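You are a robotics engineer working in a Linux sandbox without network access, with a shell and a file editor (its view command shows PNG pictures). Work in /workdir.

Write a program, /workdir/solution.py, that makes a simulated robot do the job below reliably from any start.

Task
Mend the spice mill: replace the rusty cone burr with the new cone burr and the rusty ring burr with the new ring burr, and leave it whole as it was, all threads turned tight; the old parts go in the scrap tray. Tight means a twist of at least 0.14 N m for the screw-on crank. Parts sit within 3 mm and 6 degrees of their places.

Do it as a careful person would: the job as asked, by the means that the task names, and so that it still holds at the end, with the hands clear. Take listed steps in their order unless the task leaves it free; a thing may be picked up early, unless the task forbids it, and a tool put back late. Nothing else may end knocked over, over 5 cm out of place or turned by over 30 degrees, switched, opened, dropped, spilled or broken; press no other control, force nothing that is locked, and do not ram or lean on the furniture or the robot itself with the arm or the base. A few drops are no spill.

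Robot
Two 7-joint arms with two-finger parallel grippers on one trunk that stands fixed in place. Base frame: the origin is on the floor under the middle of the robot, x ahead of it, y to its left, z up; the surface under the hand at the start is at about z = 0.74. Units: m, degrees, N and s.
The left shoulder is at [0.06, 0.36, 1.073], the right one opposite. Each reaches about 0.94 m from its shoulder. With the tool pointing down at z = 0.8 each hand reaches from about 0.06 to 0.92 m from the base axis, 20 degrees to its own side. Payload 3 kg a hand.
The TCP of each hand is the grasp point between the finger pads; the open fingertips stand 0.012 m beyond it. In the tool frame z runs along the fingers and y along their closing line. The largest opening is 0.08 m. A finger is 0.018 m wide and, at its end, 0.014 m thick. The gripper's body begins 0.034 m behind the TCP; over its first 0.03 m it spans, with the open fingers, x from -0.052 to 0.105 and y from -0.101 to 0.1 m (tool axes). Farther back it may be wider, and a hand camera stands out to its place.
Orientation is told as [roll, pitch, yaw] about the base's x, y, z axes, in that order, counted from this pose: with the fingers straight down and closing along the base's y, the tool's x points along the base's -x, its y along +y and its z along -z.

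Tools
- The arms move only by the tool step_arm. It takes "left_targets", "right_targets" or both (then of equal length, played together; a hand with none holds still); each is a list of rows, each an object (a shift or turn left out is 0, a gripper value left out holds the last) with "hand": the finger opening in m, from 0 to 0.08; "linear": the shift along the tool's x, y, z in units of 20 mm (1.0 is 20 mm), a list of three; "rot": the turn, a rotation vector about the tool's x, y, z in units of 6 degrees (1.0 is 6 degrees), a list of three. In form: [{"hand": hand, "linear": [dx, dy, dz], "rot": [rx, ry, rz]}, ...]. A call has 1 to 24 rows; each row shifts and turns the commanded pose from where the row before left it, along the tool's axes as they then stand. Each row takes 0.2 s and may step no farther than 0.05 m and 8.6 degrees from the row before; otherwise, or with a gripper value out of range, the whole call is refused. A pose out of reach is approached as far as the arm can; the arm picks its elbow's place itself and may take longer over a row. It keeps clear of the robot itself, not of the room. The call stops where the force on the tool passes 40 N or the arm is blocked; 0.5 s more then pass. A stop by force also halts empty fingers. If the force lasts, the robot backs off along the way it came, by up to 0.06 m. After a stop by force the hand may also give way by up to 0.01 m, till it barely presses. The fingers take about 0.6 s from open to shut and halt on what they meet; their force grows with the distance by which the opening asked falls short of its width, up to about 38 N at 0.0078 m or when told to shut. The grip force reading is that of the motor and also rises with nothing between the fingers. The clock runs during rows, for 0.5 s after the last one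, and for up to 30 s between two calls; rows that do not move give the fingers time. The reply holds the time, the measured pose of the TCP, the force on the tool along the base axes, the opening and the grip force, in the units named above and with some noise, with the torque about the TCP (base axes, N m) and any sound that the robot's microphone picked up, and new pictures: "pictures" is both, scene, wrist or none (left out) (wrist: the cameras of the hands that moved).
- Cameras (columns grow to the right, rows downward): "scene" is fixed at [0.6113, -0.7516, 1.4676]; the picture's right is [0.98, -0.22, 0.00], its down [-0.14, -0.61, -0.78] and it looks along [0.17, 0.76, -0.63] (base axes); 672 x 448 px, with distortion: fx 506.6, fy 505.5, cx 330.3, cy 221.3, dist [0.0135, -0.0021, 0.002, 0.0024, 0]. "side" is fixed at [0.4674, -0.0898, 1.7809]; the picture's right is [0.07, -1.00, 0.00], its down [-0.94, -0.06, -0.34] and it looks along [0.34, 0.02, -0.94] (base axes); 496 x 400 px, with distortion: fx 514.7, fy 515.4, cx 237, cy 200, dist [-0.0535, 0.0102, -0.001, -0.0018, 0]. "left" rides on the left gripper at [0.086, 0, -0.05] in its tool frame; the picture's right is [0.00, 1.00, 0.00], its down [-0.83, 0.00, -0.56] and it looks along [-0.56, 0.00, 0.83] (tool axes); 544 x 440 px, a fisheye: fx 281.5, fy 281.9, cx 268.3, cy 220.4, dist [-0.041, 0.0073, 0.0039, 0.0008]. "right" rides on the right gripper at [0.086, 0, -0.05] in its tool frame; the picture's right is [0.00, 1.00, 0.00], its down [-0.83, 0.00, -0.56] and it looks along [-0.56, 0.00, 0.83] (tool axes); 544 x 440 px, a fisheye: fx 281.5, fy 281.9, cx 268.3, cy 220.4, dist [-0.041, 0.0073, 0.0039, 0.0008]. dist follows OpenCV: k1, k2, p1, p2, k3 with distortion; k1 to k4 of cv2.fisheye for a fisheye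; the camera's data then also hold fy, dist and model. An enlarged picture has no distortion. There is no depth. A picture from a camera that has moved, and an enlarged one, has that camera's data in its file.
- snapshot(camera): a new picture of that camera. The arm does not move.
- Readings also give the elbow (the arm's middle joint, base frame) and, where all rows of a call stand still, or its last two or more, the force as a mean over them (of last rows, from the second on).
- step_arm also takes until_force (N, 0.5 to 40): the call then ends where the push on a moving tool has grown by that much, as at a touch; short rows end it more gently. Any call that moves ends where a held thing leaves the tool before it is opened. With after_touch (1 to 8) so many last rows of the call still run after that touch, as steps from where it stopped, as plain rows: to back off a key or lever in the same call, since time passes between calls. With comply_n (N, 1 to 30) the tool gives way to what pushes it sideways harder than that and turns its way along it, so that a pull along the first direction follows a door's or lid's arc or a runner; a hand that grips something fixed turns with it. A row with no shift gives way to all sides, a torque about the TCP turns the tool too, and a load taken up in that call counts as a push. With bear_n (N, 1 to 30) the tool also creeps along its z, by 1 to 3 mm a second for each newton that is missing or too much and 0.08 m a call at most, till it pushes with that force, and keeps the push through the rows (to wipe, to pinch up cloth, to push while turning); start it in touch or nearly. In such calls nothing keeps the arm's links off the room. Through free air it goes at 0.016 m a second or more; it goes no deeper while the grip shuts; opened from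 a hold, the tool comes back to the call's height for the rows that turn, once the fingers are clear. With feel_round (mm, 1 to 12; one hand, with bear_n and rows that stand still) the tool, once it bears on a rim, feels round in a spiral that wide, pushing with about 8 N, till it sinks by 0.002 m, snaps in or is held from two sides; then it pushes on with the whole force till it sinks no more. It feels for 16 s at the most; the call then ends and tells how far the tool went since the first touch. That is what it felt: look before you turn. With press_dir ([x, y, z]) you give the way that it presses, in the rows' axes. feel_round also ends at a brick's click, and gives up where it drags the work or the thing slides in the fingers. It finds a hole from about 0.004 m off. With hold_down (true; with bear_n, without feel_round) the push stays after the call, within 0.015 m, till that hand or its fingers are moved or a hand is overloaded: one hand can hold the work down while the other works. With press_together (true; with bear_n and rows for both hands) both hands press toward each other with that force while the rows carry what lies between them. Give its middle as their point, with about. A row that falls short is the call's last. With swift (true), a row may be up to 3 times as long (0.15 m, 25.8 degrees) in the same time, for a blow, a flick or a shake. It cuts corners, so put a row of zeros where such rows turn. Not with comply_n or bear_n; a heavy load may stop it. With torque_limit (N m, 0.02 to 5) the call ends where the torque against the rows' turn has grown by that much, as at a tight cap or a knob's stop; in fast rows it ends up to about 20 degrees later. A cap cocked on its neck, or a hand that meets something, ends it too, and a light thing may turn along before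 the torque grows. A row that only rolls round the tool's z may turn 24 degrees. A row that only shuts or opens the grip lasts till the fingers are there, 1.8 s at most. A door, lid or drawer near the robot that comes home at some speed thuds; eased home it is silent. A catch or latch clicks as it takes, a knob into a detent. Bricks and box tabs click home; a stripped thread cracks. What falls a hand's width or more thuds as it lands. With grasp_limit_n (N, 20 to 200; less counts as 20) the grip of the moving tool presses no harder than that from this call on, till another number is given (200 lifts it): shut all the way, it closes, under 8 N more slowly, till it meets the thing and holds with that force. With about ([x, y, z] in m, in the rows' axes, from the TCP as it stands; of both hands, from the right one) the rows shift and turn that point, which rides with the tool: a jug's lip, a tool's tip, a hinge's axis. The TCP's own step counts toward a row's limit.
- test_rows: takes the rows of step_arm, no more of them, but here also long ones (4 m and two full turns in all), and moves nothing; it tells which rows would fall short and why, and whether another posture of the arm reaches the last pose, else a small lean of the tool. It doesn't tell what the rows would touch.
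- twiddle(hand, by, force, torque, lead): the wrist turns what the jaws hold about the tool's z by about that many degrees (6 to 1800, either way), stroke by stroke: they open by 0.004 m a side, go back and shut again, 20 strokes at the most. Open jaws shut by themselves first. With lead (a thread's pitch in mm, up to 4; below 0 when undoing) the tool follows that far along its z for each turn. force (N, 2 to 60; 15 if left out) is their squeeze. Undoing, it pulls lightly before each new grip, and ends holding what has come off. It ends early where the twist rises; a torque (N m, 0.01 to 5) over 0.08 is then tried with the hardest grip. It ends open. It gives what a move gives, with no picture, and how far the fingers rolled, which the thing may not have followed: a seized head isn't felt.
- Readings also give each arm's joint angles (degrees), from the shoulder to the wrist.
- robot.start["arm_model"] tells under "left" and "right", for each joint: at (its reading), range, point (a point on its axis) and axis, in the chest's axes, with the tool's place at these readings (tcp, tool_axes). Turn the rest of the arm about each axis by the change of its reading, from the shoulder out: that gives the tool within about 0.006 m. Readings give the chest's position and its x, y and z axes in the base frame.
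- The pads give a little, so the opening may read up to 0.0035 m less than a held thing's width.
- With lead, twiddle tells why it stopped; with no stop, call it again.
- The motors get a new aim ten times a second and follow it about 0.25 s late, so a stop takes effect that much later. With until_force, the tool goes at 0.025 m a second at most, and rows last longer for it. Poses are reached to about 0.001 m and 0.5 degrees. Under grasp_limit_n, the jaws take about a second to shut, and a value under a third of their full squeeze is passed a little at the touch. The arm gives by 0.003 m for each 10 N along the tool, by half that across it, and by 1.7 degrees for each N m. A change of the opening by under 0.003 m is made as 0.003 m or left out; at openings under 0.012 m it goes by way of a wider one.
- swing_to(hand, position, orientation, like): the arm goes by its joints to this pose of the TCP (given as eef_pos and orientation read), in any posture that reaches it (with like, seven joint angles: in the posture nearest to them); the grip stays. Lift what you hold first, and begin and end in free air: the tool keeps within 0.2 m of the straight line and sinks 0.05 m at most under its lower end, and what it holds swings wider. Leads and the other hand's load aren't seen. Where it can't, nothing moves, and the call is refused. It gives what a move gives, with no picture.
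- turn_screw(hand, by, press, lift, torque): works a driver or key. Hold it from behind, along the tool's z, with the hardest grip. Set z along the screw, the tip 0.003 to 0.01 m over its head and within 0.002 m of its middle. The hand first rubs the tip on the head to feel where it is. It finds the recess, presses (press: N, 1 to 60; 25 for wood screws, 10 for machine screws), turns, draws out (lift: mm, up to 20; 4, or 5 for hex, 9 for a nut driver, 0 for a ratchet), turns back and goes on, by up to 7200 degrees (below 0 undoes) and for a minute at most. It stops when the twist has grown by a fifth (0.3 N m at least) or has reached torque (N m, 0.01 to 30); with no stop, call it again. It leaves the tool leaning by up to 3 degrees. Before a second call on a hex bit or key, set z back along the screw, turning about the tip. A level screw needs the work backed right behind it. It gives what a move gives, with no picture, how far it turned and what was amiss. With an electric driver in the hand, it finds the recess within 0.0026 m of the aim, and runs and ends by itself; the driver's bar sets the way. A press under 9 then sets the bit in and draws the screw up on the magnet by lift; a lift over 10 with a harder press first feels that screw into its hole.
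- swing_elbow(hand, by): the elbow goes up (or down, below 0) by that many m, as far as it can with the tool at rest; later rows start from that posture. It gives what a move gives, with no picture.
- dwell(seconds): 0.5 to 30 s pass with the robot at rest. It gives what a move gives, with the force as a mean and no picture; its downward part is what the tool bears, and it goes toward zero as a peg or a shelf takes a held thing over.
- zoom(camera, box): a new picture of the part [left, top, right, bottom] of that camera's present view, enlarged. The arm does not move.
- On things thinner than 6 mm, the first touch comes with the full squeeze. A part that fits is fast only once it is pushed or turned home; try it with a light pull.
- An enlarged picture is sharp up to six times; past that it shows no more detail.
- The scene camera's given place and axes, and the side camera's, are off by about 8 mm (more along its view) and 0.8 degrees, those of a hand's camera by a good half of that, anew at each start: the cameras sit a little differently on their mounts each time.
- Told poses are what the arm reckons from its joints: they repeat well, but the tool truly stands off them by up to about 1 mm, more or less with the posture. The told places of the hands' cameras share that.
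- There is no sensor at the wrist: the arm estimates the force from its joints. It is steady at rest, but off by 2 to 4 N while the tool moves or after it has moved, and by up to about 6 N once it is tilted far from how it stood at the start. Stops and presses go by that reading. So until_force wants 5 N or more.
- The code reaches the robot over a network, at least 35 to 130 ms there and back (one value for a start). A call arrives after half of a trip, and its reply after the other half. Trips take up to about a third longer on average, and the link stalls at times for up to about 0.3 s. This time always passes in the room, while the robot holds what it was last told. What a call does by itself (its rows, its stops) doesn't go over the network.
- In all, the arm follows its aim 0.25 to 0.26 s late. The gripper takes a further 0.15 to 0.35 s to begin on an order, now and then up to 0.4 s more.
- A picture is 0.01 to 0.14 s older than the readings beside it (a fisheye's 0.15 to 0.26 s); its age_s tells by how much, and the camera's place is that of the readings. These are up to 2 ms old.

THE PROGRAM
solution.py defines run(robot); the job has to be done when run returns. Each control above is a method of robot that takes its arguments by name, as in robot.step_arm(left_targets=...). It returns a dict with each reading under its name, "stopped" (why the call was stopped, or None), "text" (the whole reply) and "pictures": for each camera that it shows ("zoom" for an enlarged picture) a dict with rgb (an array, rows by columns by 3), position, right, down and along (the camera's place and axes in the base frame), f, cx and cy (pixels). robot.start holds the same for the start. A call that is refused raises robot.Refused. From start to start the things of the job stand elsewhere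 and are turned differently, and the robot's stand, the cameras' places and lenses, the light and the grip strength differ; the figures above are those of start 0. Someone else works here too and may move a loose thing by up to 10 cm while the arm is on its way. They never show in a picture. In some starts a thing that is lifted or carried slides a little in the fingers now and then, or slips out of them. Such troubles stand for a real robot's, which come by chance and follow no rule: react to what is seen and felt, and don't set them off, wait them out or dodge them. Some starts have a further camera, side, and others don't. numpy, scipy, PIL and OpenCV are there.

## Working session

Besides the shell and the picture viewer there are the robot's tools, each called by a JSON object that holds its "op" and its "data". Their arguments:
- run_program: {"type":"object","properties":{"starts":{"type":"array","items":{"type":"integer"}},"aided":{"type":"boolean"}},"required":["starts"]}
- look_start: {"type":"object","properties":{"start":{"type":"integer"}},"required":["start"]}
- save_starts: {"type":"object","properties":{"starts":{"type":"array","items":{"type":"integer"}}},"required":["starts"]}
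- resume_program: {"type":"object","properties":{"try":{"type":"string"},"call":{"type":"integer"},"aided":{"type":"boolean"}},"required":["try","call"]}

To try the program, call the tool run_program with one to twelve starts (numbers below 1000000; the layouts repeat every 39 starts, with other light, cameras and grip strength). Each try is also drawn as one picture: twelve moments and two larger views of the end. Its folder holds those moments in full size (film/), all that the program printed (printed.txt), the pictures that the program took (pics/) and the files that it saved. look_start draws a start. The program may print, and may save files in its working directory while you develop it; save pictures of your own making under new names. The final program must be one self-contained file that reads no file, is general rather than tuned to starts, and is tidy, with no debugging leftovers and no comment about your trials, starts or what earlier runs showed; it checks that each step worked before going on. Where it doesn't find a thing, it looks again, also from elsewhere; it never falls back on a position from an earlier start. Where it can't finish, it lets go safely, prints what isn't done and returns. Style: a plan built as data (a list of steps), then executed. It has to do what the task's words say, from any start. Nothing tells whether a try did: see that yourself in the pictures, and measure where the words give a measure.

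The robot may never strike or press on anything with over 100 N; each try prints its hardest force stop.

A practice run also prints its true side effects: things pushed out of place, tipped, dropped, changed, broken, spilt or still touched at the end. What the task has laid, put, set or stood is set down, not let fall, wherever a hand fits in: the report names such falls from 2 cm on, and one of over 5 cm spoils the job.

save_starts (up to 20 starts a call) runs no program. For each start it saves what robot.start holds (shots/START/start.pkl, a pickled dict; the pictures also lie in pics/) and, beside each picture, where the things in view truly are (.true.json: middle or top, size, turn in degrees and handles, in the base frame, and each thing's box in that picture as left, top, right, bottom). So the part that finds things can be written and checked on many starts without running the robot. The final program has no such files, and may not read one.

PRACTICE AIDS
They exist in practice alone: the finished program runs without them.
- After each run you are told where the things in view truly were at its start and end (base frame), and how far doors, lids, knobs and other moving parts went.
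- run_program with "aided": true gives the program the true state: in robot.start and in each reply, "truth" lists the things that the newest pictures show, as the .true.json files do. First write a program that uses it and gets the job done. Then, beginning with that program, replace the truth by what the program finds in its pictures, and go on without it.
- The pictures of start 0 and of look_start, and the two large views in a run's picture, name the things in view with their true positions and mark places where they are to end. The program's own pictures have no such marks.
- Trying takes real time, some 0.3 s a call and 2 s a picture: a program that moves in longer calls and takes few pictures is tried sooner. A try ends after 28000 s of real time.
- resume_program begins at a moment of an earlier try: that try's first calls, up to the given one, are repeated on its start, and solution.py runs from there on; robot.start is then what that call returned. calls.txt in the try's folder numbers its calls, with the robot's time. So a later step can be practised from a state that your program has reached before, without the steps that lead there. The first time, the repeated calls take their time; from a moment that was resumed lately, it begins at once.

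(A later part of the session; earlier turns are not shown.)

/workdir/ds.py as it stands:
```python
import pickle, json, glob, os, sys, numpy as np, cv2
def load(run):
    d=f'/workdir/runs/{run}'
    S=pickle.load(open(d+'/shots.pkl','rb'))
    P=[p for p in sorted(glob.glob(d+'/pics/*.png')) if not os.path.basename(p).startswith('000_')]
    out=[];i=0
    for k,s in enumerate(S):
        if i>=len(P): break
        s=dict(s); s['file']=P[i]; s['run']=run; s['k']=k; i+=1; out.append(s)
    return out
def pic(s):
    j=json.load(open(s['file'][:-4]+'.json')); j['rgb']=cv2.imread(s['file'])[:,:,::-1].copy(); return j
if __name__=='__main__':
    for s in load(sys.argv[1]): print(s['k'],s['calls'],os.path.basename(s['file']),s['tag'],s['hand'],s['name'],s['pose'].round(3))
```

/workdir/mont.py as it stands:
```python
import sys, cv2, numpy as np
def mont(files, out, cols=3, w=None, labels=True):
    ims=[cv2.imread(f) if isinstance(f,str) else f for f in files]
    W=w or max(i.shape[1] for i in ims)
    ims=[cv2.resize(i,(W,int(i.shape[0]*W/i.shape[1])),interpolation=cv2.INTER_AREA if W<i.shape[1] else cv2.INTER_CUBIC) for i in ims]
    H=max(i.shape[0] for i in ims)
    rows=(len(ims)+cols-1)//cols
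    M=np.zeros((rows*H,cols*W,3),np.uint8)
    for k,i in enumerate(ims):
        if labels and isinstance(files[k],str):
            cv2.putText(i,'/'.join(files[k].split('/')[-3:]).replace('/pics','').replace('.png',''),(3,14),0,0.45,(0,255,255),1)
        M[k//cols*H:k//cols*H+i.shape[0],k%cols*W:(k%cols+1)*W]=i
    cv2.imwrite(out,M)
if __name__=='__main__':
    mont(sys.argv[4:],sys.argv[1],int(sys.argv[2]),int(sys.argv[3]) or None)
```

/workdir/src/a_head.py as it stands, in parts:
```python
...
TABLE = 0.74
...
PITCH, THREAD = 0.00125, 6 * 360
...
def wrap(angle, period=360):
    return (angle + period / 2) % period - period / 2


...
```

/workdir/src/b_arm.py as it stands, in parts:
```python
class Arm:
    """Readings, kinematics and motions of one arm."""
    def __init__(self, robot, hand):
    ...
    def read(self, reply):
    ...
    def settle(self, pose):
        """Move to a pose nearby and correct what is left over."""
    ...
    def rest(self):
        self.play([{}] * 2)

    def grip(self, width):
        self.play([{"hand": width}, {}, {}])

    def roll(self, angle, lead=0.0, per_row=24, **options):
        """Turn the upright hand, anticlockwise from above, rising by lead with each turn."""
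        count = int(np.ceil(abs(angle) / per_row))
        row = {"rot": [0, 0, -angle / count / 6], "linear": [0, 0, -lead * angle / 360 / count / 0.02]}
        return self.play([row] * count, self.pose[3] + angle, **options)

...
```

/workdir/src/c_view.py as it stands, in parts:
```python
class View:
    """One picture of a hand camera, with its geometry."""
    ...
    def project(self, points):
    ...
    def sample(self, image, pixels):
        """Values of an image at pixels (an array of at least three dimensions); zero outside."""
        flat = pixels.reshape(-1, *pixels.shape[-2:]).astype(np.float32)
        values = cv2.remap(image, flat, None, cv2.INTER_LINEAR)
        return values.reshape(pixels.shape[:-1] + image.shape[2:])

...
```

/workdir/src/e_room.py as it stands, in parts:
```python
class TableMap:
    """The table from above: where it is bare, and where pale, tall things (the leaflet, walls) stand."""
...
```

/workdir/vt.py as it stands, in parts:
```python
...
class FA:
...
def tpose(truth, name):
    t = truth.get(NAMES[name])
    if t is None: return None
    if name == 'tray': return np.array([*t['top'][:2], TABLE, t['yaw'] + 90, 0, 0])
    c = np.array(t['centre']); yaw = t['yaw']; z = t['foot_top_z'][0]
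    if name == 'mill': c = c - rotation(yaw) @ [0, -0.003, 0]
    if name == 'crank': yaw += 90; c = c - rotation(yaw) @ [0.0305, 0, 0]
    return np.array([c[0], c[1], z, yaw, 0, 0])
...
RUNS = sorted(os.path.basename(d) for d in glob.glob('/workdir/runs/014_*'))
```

View /tmp/m.png

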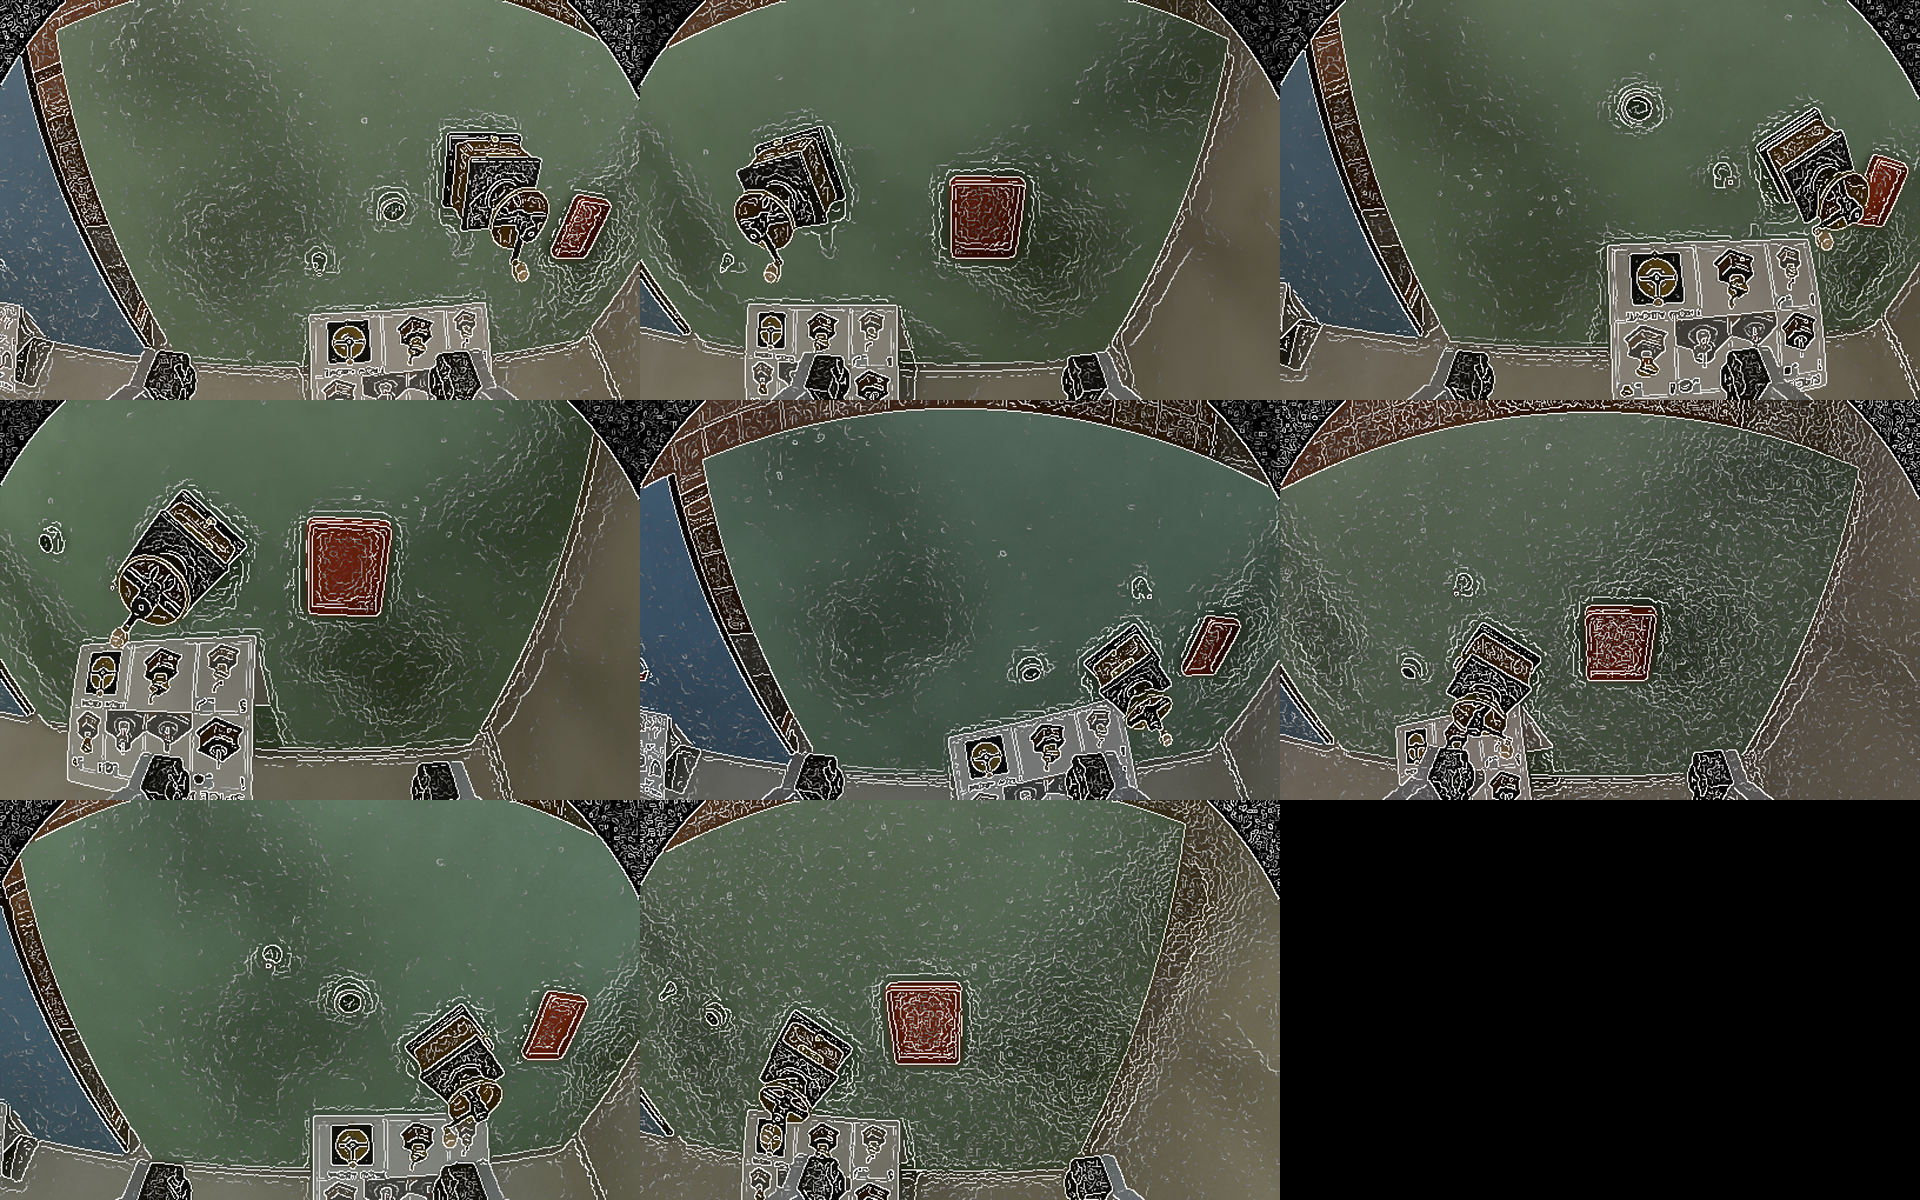

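```bash
cd /workdir; python3 - <<'E'
from vt import *
for run in RUNS:
    out=[]
    for s in ds.load(run):
        if s['name']=='hopper' and s['tag'] in('hand','sight') and 'hopper' in s['truth']:
            out.append(f"{s['tag'][0]}{wrap(s['truth']['hopper']['yaw']-s['pose'][3],180):.0f}")
    print(run[4:],' '.join(out))
E
sed -n 1,12p runs/014_start3/log.txt | cut -c1-150 >/dev/null; grep -h "^\[.*screw 22" runs/014_*/log.txt | cut -c1-100 | grep -v unscrew
```

```text
start1 s0 s0 h0 h-0 h-0 s-0 s0 s0 h0 h-1 h-0 s-0
start10 s-0 s-0 h-0 h-0 h0 s0 s0 s0 h0 h0 h0 s0
start11 s0 s-0 h-0 h-0 h-1 s-5
start13 s0 s0 h0 h-0 h-0 s0 s0 s0 h0 h3 h3 s3
start14 s0 s-0 h0 h1 h0 s0 s-0 s-0 h1 h1 h0 s1
start16 s0 s-0 h0 h0 h0 s0 s0 s0 h0 h1 h-0 s-0
start17 s0 s0 h-0 h0 h0 s-0 s-0 s-0 s0 s-0 h-5 h-6 h-6 s-15
start3 s0 s0 h-0 h-0 h-0 s0 s-0 s0 h0 h0 h0 s0
start5 s0 s0 h1 h1 h1 s1 s0 s0 h-0 h0 h0 s0
start7 s0 s0 h-0 h-0 h-0 s-1 s-0 s0 h0 h1 h1 s1
start8 s0 s-0 h0 h1 h0 s1 s-0 s-0 h0 h0 h0 s0
start9 s0 s-0 h0 h-0 s0 s-0 h-0 h-1 h-0 s-1
[583 #433] screw 2220.0 [ 0.5727 -0.0434  0.916  49.7    -0.2   ] 0.0267 0.27
[613 #427] screw 2220.0 [ 0.7925 -0.1109  0.917  83.     -0.1   ] 0.0266 0.22
[598 #438] screw 2220.0 [ 0.5675 -0.0542  0.9129 86.5     0.    ] 0.027 0.25
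[606 #426] screw 2220.0 [  0.7708   0.0327   0.9138 -88.      -0.3   ] 0.0267 0.17
[647 #445] screw 2220.0 [ 0.5133 -0.0109  0.915  65.6     0.    ] 0.0269 0.07
[627 #446] screw 2220.0 [ 0.6352 -0.0927  0.9168 65.8     0.    ] 0.0266 0.37
[647 #445] screw 2220.0 [ 0.6521 -0.1155  0.9144 58.2    -0.3   ] 0.027 0.47
[588 #435] screw 2220.0 [ 0.6348  0.0545  0.9112 68.6    -0.1   ] 0.0269 0.34
[579 #415] screw 2220.0 [ 0.7342 -0.0647  0.9122 59.     -0.2   ] 0.0267 0.31
[594 #436] screw 2220.0 [  0.6235  -0.0589   0.9131 -30.       0.    ] 0.0269 0.22
[620 #447] screw 2220.0 [ 0.6096 -0.0185  0.9147 56.1     0.2   ] 0.0269 0.39
```

```bash
cd /workdir; cat > t_cand.py <<'E'
from vt import *
exec(open('src/e_room.py').read())
T=TableMap()
def suspects(view,radius,height,count=6):
    px=view.project(np.dstack([T.cells,np.full(T.bare.shape,TABLE+height/2)]))
    colour=view.sample(view.colour,px)
    middle=(np.abs(T.cells-[0.6,0])<[0.18,0.45]).all(-1)&(colour.max(-1)>3)
    red,green,blue=np.moveaxis(colour-np.median(colour[middle],0),-1,0)
    bare=np.float32((green-red>-0.09)&(green-blue>-0.12)&(green>-1))
    busy=view.sample(cv2.GaussianBlur(np.linalg.norm(view.edges,axis=-1)**8,(0,0),1),px)
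    def disc(im,r):
        k=cv2.getStructuringElement(cv2.MORPH_ELLIPSE,(int(r/T.CELL)*2+1,)*2).astype(np.float32); return cv2.filter2D(im,-1,k),k.sum()
    r=np.hypot(radius,height/2)
    (b1,n1),(b2,n2)=disc(bare,1.2*r),disc(bare,1.2*r+0.015)
    around=(b2-b1)/(n2-n1)
    score=cv2.GaussianBlur(busy,(0,0),0.5*r/T.CELL)*around.clip(0,1)**P
    out=[]
    for _ in range(count):
        i=np.unravel_index(score.argmax(),score.shape); out.append((T.cells[i],score[i])); score[np.linalg.norm(T.cells-T.cells[i],axis=-1)<1.5*r]=0
    return out
import json
SZ={'mill':(0.075,0.15),'tray':(0.09,0.025),'new ring':(0.023,0.024),'new cone':(0.0145,0.042)}
for P in (2,4):
  print('P',P)
  for name,(r,h) in SZ.items():
    res={'right':[], 'left':[]}; d=[]
    for run in RUNS+['013_start0','013_start2','013_start4','013_start6']:
        if not os.path.exists(f'runs/{run}/shots.pkl'): continue
        S=ds.load(run); tr={}
        for s in S[:8]: tr.update(s['truth'])
        for s in S[:2]:
            v=View(FA(),ds.pic(s)); p=tpose(tr,name); c=suspects(v,r,h)
            k=[i for i,(q,_) in enumerate(c) if np.linalg.norm(q-p[:2])<max(0.035,0.7*r)]
            res[s['hand']].append(str(k[0]) if k else '-')
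            if k: d.append(np.linalg.norm(c[k[0]][0]-p[:2]))
    print(f'{name:9}',{k:''.join(v) for k,v in res.items()},np.round(np.percentile(d,[50,100])*1000))
E
python3 t_cand.py
```

```text
P 2
mill      {'right': '0--0-001-000-0--', 'left': '0-0000-00000000-'} [22. 49.]
tray      {'right': '0010112021011310', 'left': '-2322241-3322343'} [14. 43.]
new ring  {'right': '0003000000000000', 'left': '-000000-10000000'} [10. 24.]
new cone  {'right': '1311411131-31112', 'left': '01-11--101121111'} [ 9. 32.]
P 4
mill      {'right': '0--0-001-110-0--', 'left': '0-0010--0000000-'} [19. 49.]
tray      {'right': '00200110-0020320', 'left': '3120002031110121'} [12. 38.]
new ring  {'right': '0003000000000000', 'left': '-000000-10000000'} [ 9. 25.]
new cone  {'right': '1110111111-11111', 'left': '01-312-101121111'} [ 9. 32.]
```

```bash
cd /workdir; python3 - <<'E'
s=open('t_cand.py').read()
s=s.replace("    out=[]\n","""    if radius>0.07:
        inside=(np.abs(T.cells-[0.6,0])<[0.35,0.6]).all(-1)&(colour.max(-1)>0.5)
        sign=(red-green>0.9)&(red>-0.6) if height<0.1 else (green<-0.7)&(red<-0.2)&(bare<1)
        score=cv2.GaussianBlur(np.float32(sign&inside),(0,0),0.5*r/T.CELL)
    out=[]
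""").replace("for P in (2,4)","for P in (4,)")
open('t_cand.py','w').write(s)
E
python3 t_cand.py
```

```text
P 4
mill      {'right': '0000000000000000', 'left': '0000000000000000'} [ 8. 26.]
tray      {'right': '0000000000000000', 'left': '0000000000000000'} [ 8. 43.]
new ring  {'right': '0003000000000000', 'left': '-000000-10000000'} [ 9. 25.]
new cone  {'right': '1110111111-11111', 'left': '01-312-101121111'} [ 9. 32.]
```

```bash
cd /workdir; cp -r src src_aided_bak; tail -32 runs/014_start5/calls.txt | cut -c1-150; grep " screw" runs/014_start5/log.txt | tail -4
```

```text
410 548.0 s step_arm
411 550.5 s step_arm
412 551.7 s step_arm
413 552.9 s step_arm
414 554.0 s step_arm
415 555.6 s step_arm
416 558.2 s step_arm
417 558.3 s zoom
418 560.5 s step_arm
419 563.0 s step_arm
420 564.2 s step_arm
421 565.4 s step_arm
422 567.0 s step_arm
423 569.5 s step_arm
424 569.6 s zoom
425 571.2 s step_arm
426 573.8 s step_arm
427 574.9 s step_arm
428 576.5 s step_arm
429 579.1 s step_arm
430 579.1 s zoom
431 580.7 s step_arm
432 583.3 s step_arm
433 584.5 s step_arm
434 586.0 s step_arm
435 588.0 s step_arm
436 588.1 s zoom
437 589.7 s step_arm
438 591.0 s step_arm
439 591.1 s zoom
440 592.5 s step_arm
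441 592.6 s snapshot
[558 #416] screw 1590.0 [  0.6353   0.0542   0.9144 -20.9      0.1   ] 0.0268 -0.08
[570 #423] screw 1830.0 [  0.6348   0.0546   0.9134 -21.2     -0.2   ] 0.0268 -0.09
[579 #429] screw 2070.0 [  0.6348   0.0546   0.9122 -21.6     -0.1   ] 0.0268 -0.2
[588 #435] screw 2220.0 [ 0.6348  0.0545  0.9112 68.6    -0.1   ] 0.0269 0.34
```

```bash
cd /workdir; grep -m1 "put crank" <(tac runs/014_start5/log.txt); grep "transfer crank" runs/014_start5/log.txt | tail -1 | cut -c1-60; cat > src/x_tight.py <<'E'
np.set_printoptions(precision=4, suppress=True)
def run(robot):
    hand='right'
    Arm.__init__.__globals__['View']=lambda *a:None
    st=dict(robot.start); st.setdefault('pictures',{}); 
    import pickle
    s0=pickle.load(open('/workdir/shots/5/start.pkl','rb'))
    for k in ('arm_model','pictures'):
        st[k]=s0[k]
    class R:
        start=st
        def __getattr__(s,n): return getattr(robot,n)
    arm=Arm(R(),hand)
    def tr():
        r=robot.zoom(camera=hand,box=[150,100,400,350]); return {t['name'][:6]:t['yaw'] for t in r['truth'] if t['name'] in('hopper','screw-on crank','spice mill')}
    hub=arm.pose.copy()
    for k in range(5):
        y=arm.pose[3]; t0=arm.twist
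        stop=arm.roll(-240,PITCH,per_row=10 if k>=1 else 24,torque_limit=0.25)
        t1=arm.twist; arm.rest()
        print(k,round(arm.pose[3]-y,1),t0,t1,arm.twist,(stop or '')[:70],tr())
        if stop:
            for lim in (0.15,0.15):
                y=arm.pose[3]; stop=arm.roll(-30,0,per_row=2,torque_limit=lim); t1=arm.twist; arm.rest()
                print(' again',round(arm.pose[3]-y,1),t1,arm.twist,(stop or '')[:70],tr())
            arm.grip(0.044); print(arm.twist,tr()); break
        p=arm.pose+[0,0,0,240,0]; p[:2]=hub[:2]
        arm.grip(0.044); arm.roll(240); arm.settle(p); arm.grip(0)
E
cat src/a_head.py src/b_arm.py src/x_tight.py > solution.py
```

```text
[474 #359] put crank [  0.635   0.054   0.914 101.      0.   ]
[452 #342] transfer crank right [  0.4161  -0.1055   0.758  
```

{"op": "resume_program", "data": {"try": "runs/014_start5", "call": 422, "aided": true}}

```text
start 5: the program ran to its end; ended at 604 s after 28 calls; force stops 0; side effects: none; picture: runs/015_start5/film.png
truly, at the start (base frame, m): spice mill middle [0.632, 0.055, 0.824], turned -94.0 degrees; new cone burr middle [0.761, -0.216, 0.761], turned -91.0 degrees; new ring burr middle [0.627, -0.187, 0.752], turned -150.0 degrees; hopper middle [0.635, 0.054, 0.865], turned -94.0 degrees; screw-on crank middle [0.665, 0.052, 0.915], turned -94.0 degrees; rusty cone burr middle [0.635, 0.054, 0.849], turned -94.0 degrees; rusty ring burr middle [0.635, 0.054, 0.84], turned -94.0 degrees; scrap top [0.675, 0.22, 0.744], turned -90.0 degrees
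truly, at the end (base frame, m): spice mill middle [0.632, 0.054, 0.824], turned -94.0 degrees; new cone burr middle [0.635, 0.054, 0.849], turned -90.0 degrees; new ring burr middle [0.635, 0.054, 0.84], turned -150.0 degrees; hopper middle [0.636, 0.054, 0.865], turned -94.0 degrees; screw-on crank middle [0.665, 0.051, 0.915], turned -96.0 degrees; rusty cone burr middle [0.636, 0.202, 0.765], turned -30.0 degrees; rusty ring burr middle [0.676, 0.238, 0.756], turned -41.0 degrees; scrap top [0.675, 0.22, 0.744], turned -90.0 degrees; scrap tray middle [0.675, 0.22, 0.752], turned -90.0 degrees; leaflet middle [0.988, -0.082, 0.873], turned -76.0 degrees
0 -240.0 0.01 -0.1 -0.1  {'spice ': -94.0, 'hopper': -94.0, 'screw-': -127.0}
1 -240.1 0.01 -0.05 -0.05  {'spice ': -94.0, 'hopper': -94.0, 'screw-': -7.0}
2 -90.3 0.03 -0.13 -0.16 stopped in row 10 (right hand): the torque grew by the amount asked; t {'spice ': -94.0, 'hopper': -94.0, 'screw-': -96.0}
 again -0.3 -0.2 -0.19 stopped in row 2 (right hand): the torque grew by the amount asked; th {'spice ': -94.0, 'hopper': -94.0, 'screw-': -96.0}
 again -0.2 -0.04 -0.05 stopped in row 2 (right hand): the torque grew by the amount asked; th {'spice ': -94.0, 'hopper': -94.0, 'screw-': -96.0}
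-0.04 {'spice ': -94.0, 'hopper': -94.0, 'screw-': -96.0}
```

```bash
cd /workdir; python3 - <<'E'
s=open('src/x_tight.py').read()
a=s.index("    hub=arm.pose.copy()")
s=s[:a]+'''    print(tr())
    for lim in (0.1,0.15,0.2,0.25,0.3,0.35,0.4):
        y=arm.pose[3]; t0=arm.twist; stop=arm.roll(6,0,per_row=0.25,torque_limit=lim); t1=arm.twist
        print(lim,round(arm.pose[3]-y,1),t0,t1,(stop or '')[:18],tr()['screw-'])
        if not stop: break
        arm.grip(0.044); arm.roll(y-arm.pose[3]+0.01); arm.grip(0)
    for lim in (0.05,0.1):
        y=arm.pose[3]; stop=arm.roll(6,0,per_row=0.25,torque_limit=lim); print('free',lim,round(arm.pose[3]-y,1),arm.twist)
'''
open('src/x_undo.py','w').write(s)
E
cat src/a_head.py src/b_arm.py src/x_undo.py > solution.py; sed -n '423,445p' runs/015_start5/calls.txt | tr '\n' ';'; grep -m2 -E "unscrew|transfer crank" runs/014_start5/log.txt | cut -c1-80;  sed -n '50,64p' runs/014_start5/calls.txt | tr '\n' ';'
```

```text
423 569.6 s step_arm;424 570.5 s step_arm;425 570.6 s zoom;426 572.2 s step_arm;427 574.8 s step_arm;428 576.0 s step_arm;429 577.1 s step_arm;430 578.3 s step_arm;431 579.9 s step_arm;432 585.6 s step_arm;433 586.6 s step_arm;434 586.7 s zoom;435 588.5 s step_arm;436 591.2 s step_arm;437 592.4 s step_arm;438 593.5 s step_arm;439 595.1 s step_arm;440 597.8 s step_arm;441 598.7 s step_arm;442 598.8 s zoom;443 599.7 s step_arm;444 600.7 s step_arm;445 600.8 s zoom;[49 #47] transfer crank right [ 0.6346  0.0541  0.914  71.      0.    ] table [ 
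[71 #63] unscrew 150.0 [  0.6358   0.0558   0.9143 221.5      0.1   ] 0.0268
50 54.7 s zoom;51 56.1 s step_arm;52 57.3 s step_arm;53 58.4 s step_arm;54 58.5 s zoom;55 59.7 s step_arm;56 60.9 s step_arm;57 62.0 s step_arm;58 64.0 s step_arm;59 65.2 s step_arm;60 66.3 s step_arm;61 67.5 s step_arm;62 69.1 s step_arm;63 71.0 s step_arm;64 73.0 s step_arm;
```

{"op": "resume_program", "data": {"try": "runs/015_start5", "call": 442, "aided": true}}

```text
start 5: the program ran to its end; ended at 640 s after 25 calls; force stops 0; side effects: cm crank is still touched; picture: runs/016_start5/film.png
truly, at the start (base frame, m): spice mill middle [0.632, 0.055, 0.824], turned -94.0 degrees; new cone burr middle [0.761, -0.216, 0.761], turned -91.0 degrees; new ring burr middle [0.627, -0.187, 0.752], turned -150.0 degrees; hopper middle [0.635, 0.054, 0.865], turned -94.0 degrees; screw-on crank middle [0.665, 0.052, 0.915], turned -94.0 degrees; rusty cone burr middle [0.635, 0.054, 0.849], turned -94.0 degrees; rusty ring burr middle [0.635, 0.054, 0.84], turned -94.0 degrees; scrap top [0.675, 0.22, 0.744], turned -90.0 degrees
truly, at the end (base frame, m): spice mill middle [0.632, 0.054, 0.824], turned -94.0 degrees; new cone burr middle [0.635, 0.054, 0.849], turned -90.0 degrees; new ring burr middle [0.635, 0.054, 0.84], turned -150.0 degrees; hopper middle [0.636, 0.054, 0.865], turned -94.0 degrees; screw-on crank middle [0.665, 0.06, 0.916], turned -78.0 degrees; rusty cone burr middle [0.636, 0.202, 0.765], turned -30.0 degrees; rusty ring burr middle [0.676, 0.238, 0.756], turned -41.0 degrees; scrap top [0.675, 0.22, 0.744], turned -90.0 degrees; scrap tray middle [0.675, 0.22, 0.752], turned -90.0 degrees; leaflet middle [0.988, -0.082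, 0.873], turned -76.0 degrees
{'spice ': -94.0, 'hopper': -94.0, 'screw-': -96.0}
0.1 0.1 -0.16 -0.08 stopped in row 3 ( -96.0
0.15 0.1 -0.05 -0.1 stopped in row 4 ( -96.0
0.2 0.1 -0.06 -0.09 stopped in row 4 ( -96.0
0.25 0.1 -0.07 -0.11 stopped in row 4 ( -95.0
0.3 5.3 -0.07 -0.19  -90.0
free 0.05 6.5 -0.16
free 0.1 6.0 -0.06
```

{"op": "resume_program", "data": {"try": "runs/014_start5", "call": 62, "aided": true}}

```text
start 5: the program ran to its end; ended at 111 s after 25 calls; force stops 0; side effects: cm crank is still touched; picture: runs/017_start5/film.png
truly, at the start (base frame, m): spice mill middle [0.632, 0.055, 0.824], turned -94.0 degrees; new cone burr middle [0.761, -0.216, 0.761], turned -91.0 degrees; new ring burr middle [0.627, -0.187, 0.752], turned -150.0 degrees; hopper middle [0.635, 0.054, 0.865], turned -94.0 degrees; screw-on crank middle [0.665, 0.052, 0.915], turned -94.0 degrees; rusty cone burr middle [0.635, 0.054, 0.849], turned -94.0 degrees; rusty ring burr middle [0.635, 0.054, 0.84], turned -94.0 degrees; scrap top [0.675, 0.22, 0.744], turned -90.0 degrees
truly, at the end (base frame, m): spice mill middle [0.632, 0.055, 0.824], turned -94.0 degrees; new cone burr middle [0.761, -0.216, 0.761], turned -91.0 degrees; new ring burr middle [0.627, -0.187, 0.752], turned -150.0 degrees; hopper middle [0.635, 0.054, 0.865], turned -94.0 degrees; screw-on crank middle [0.665, 0.062, 0.916], turned -75.0 degrees; rusty cone burr middle [0.635, 0.054, 0.849], turned -94.0 degrees; rusty ring burr middle [0.635, 0.054, 0.84], turned -94.0 degrees; scrap top [0.675, 0.22, 0.744], turned -90.0 degrees; scrap tray middle [0.675, 0.22, 0.752], turned -90.0 degrees; leaflet middle [0.988, -0.082, 0.873], turned -76.0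 degrees
{'spice ': -94.0, 'hopper': -94.0, 'screw-': -94.0}
0.1 0.1 0.0 0.02 stopped in row 3 ( -94.0
0.15 0.1 0.02 -0.01 stopped in row 4 ( -94.0
0.2 0.0 0.01 -0.02 stopped in row 4 ( -94.0
0.25 0.7 0.01 -0.05 stopped in row 4 ( -93.0
0.3 5.8 0.02 -0.2  -87.0
free 0.05 5.9 -0.17
free 0.1 6.0 -0.07
```

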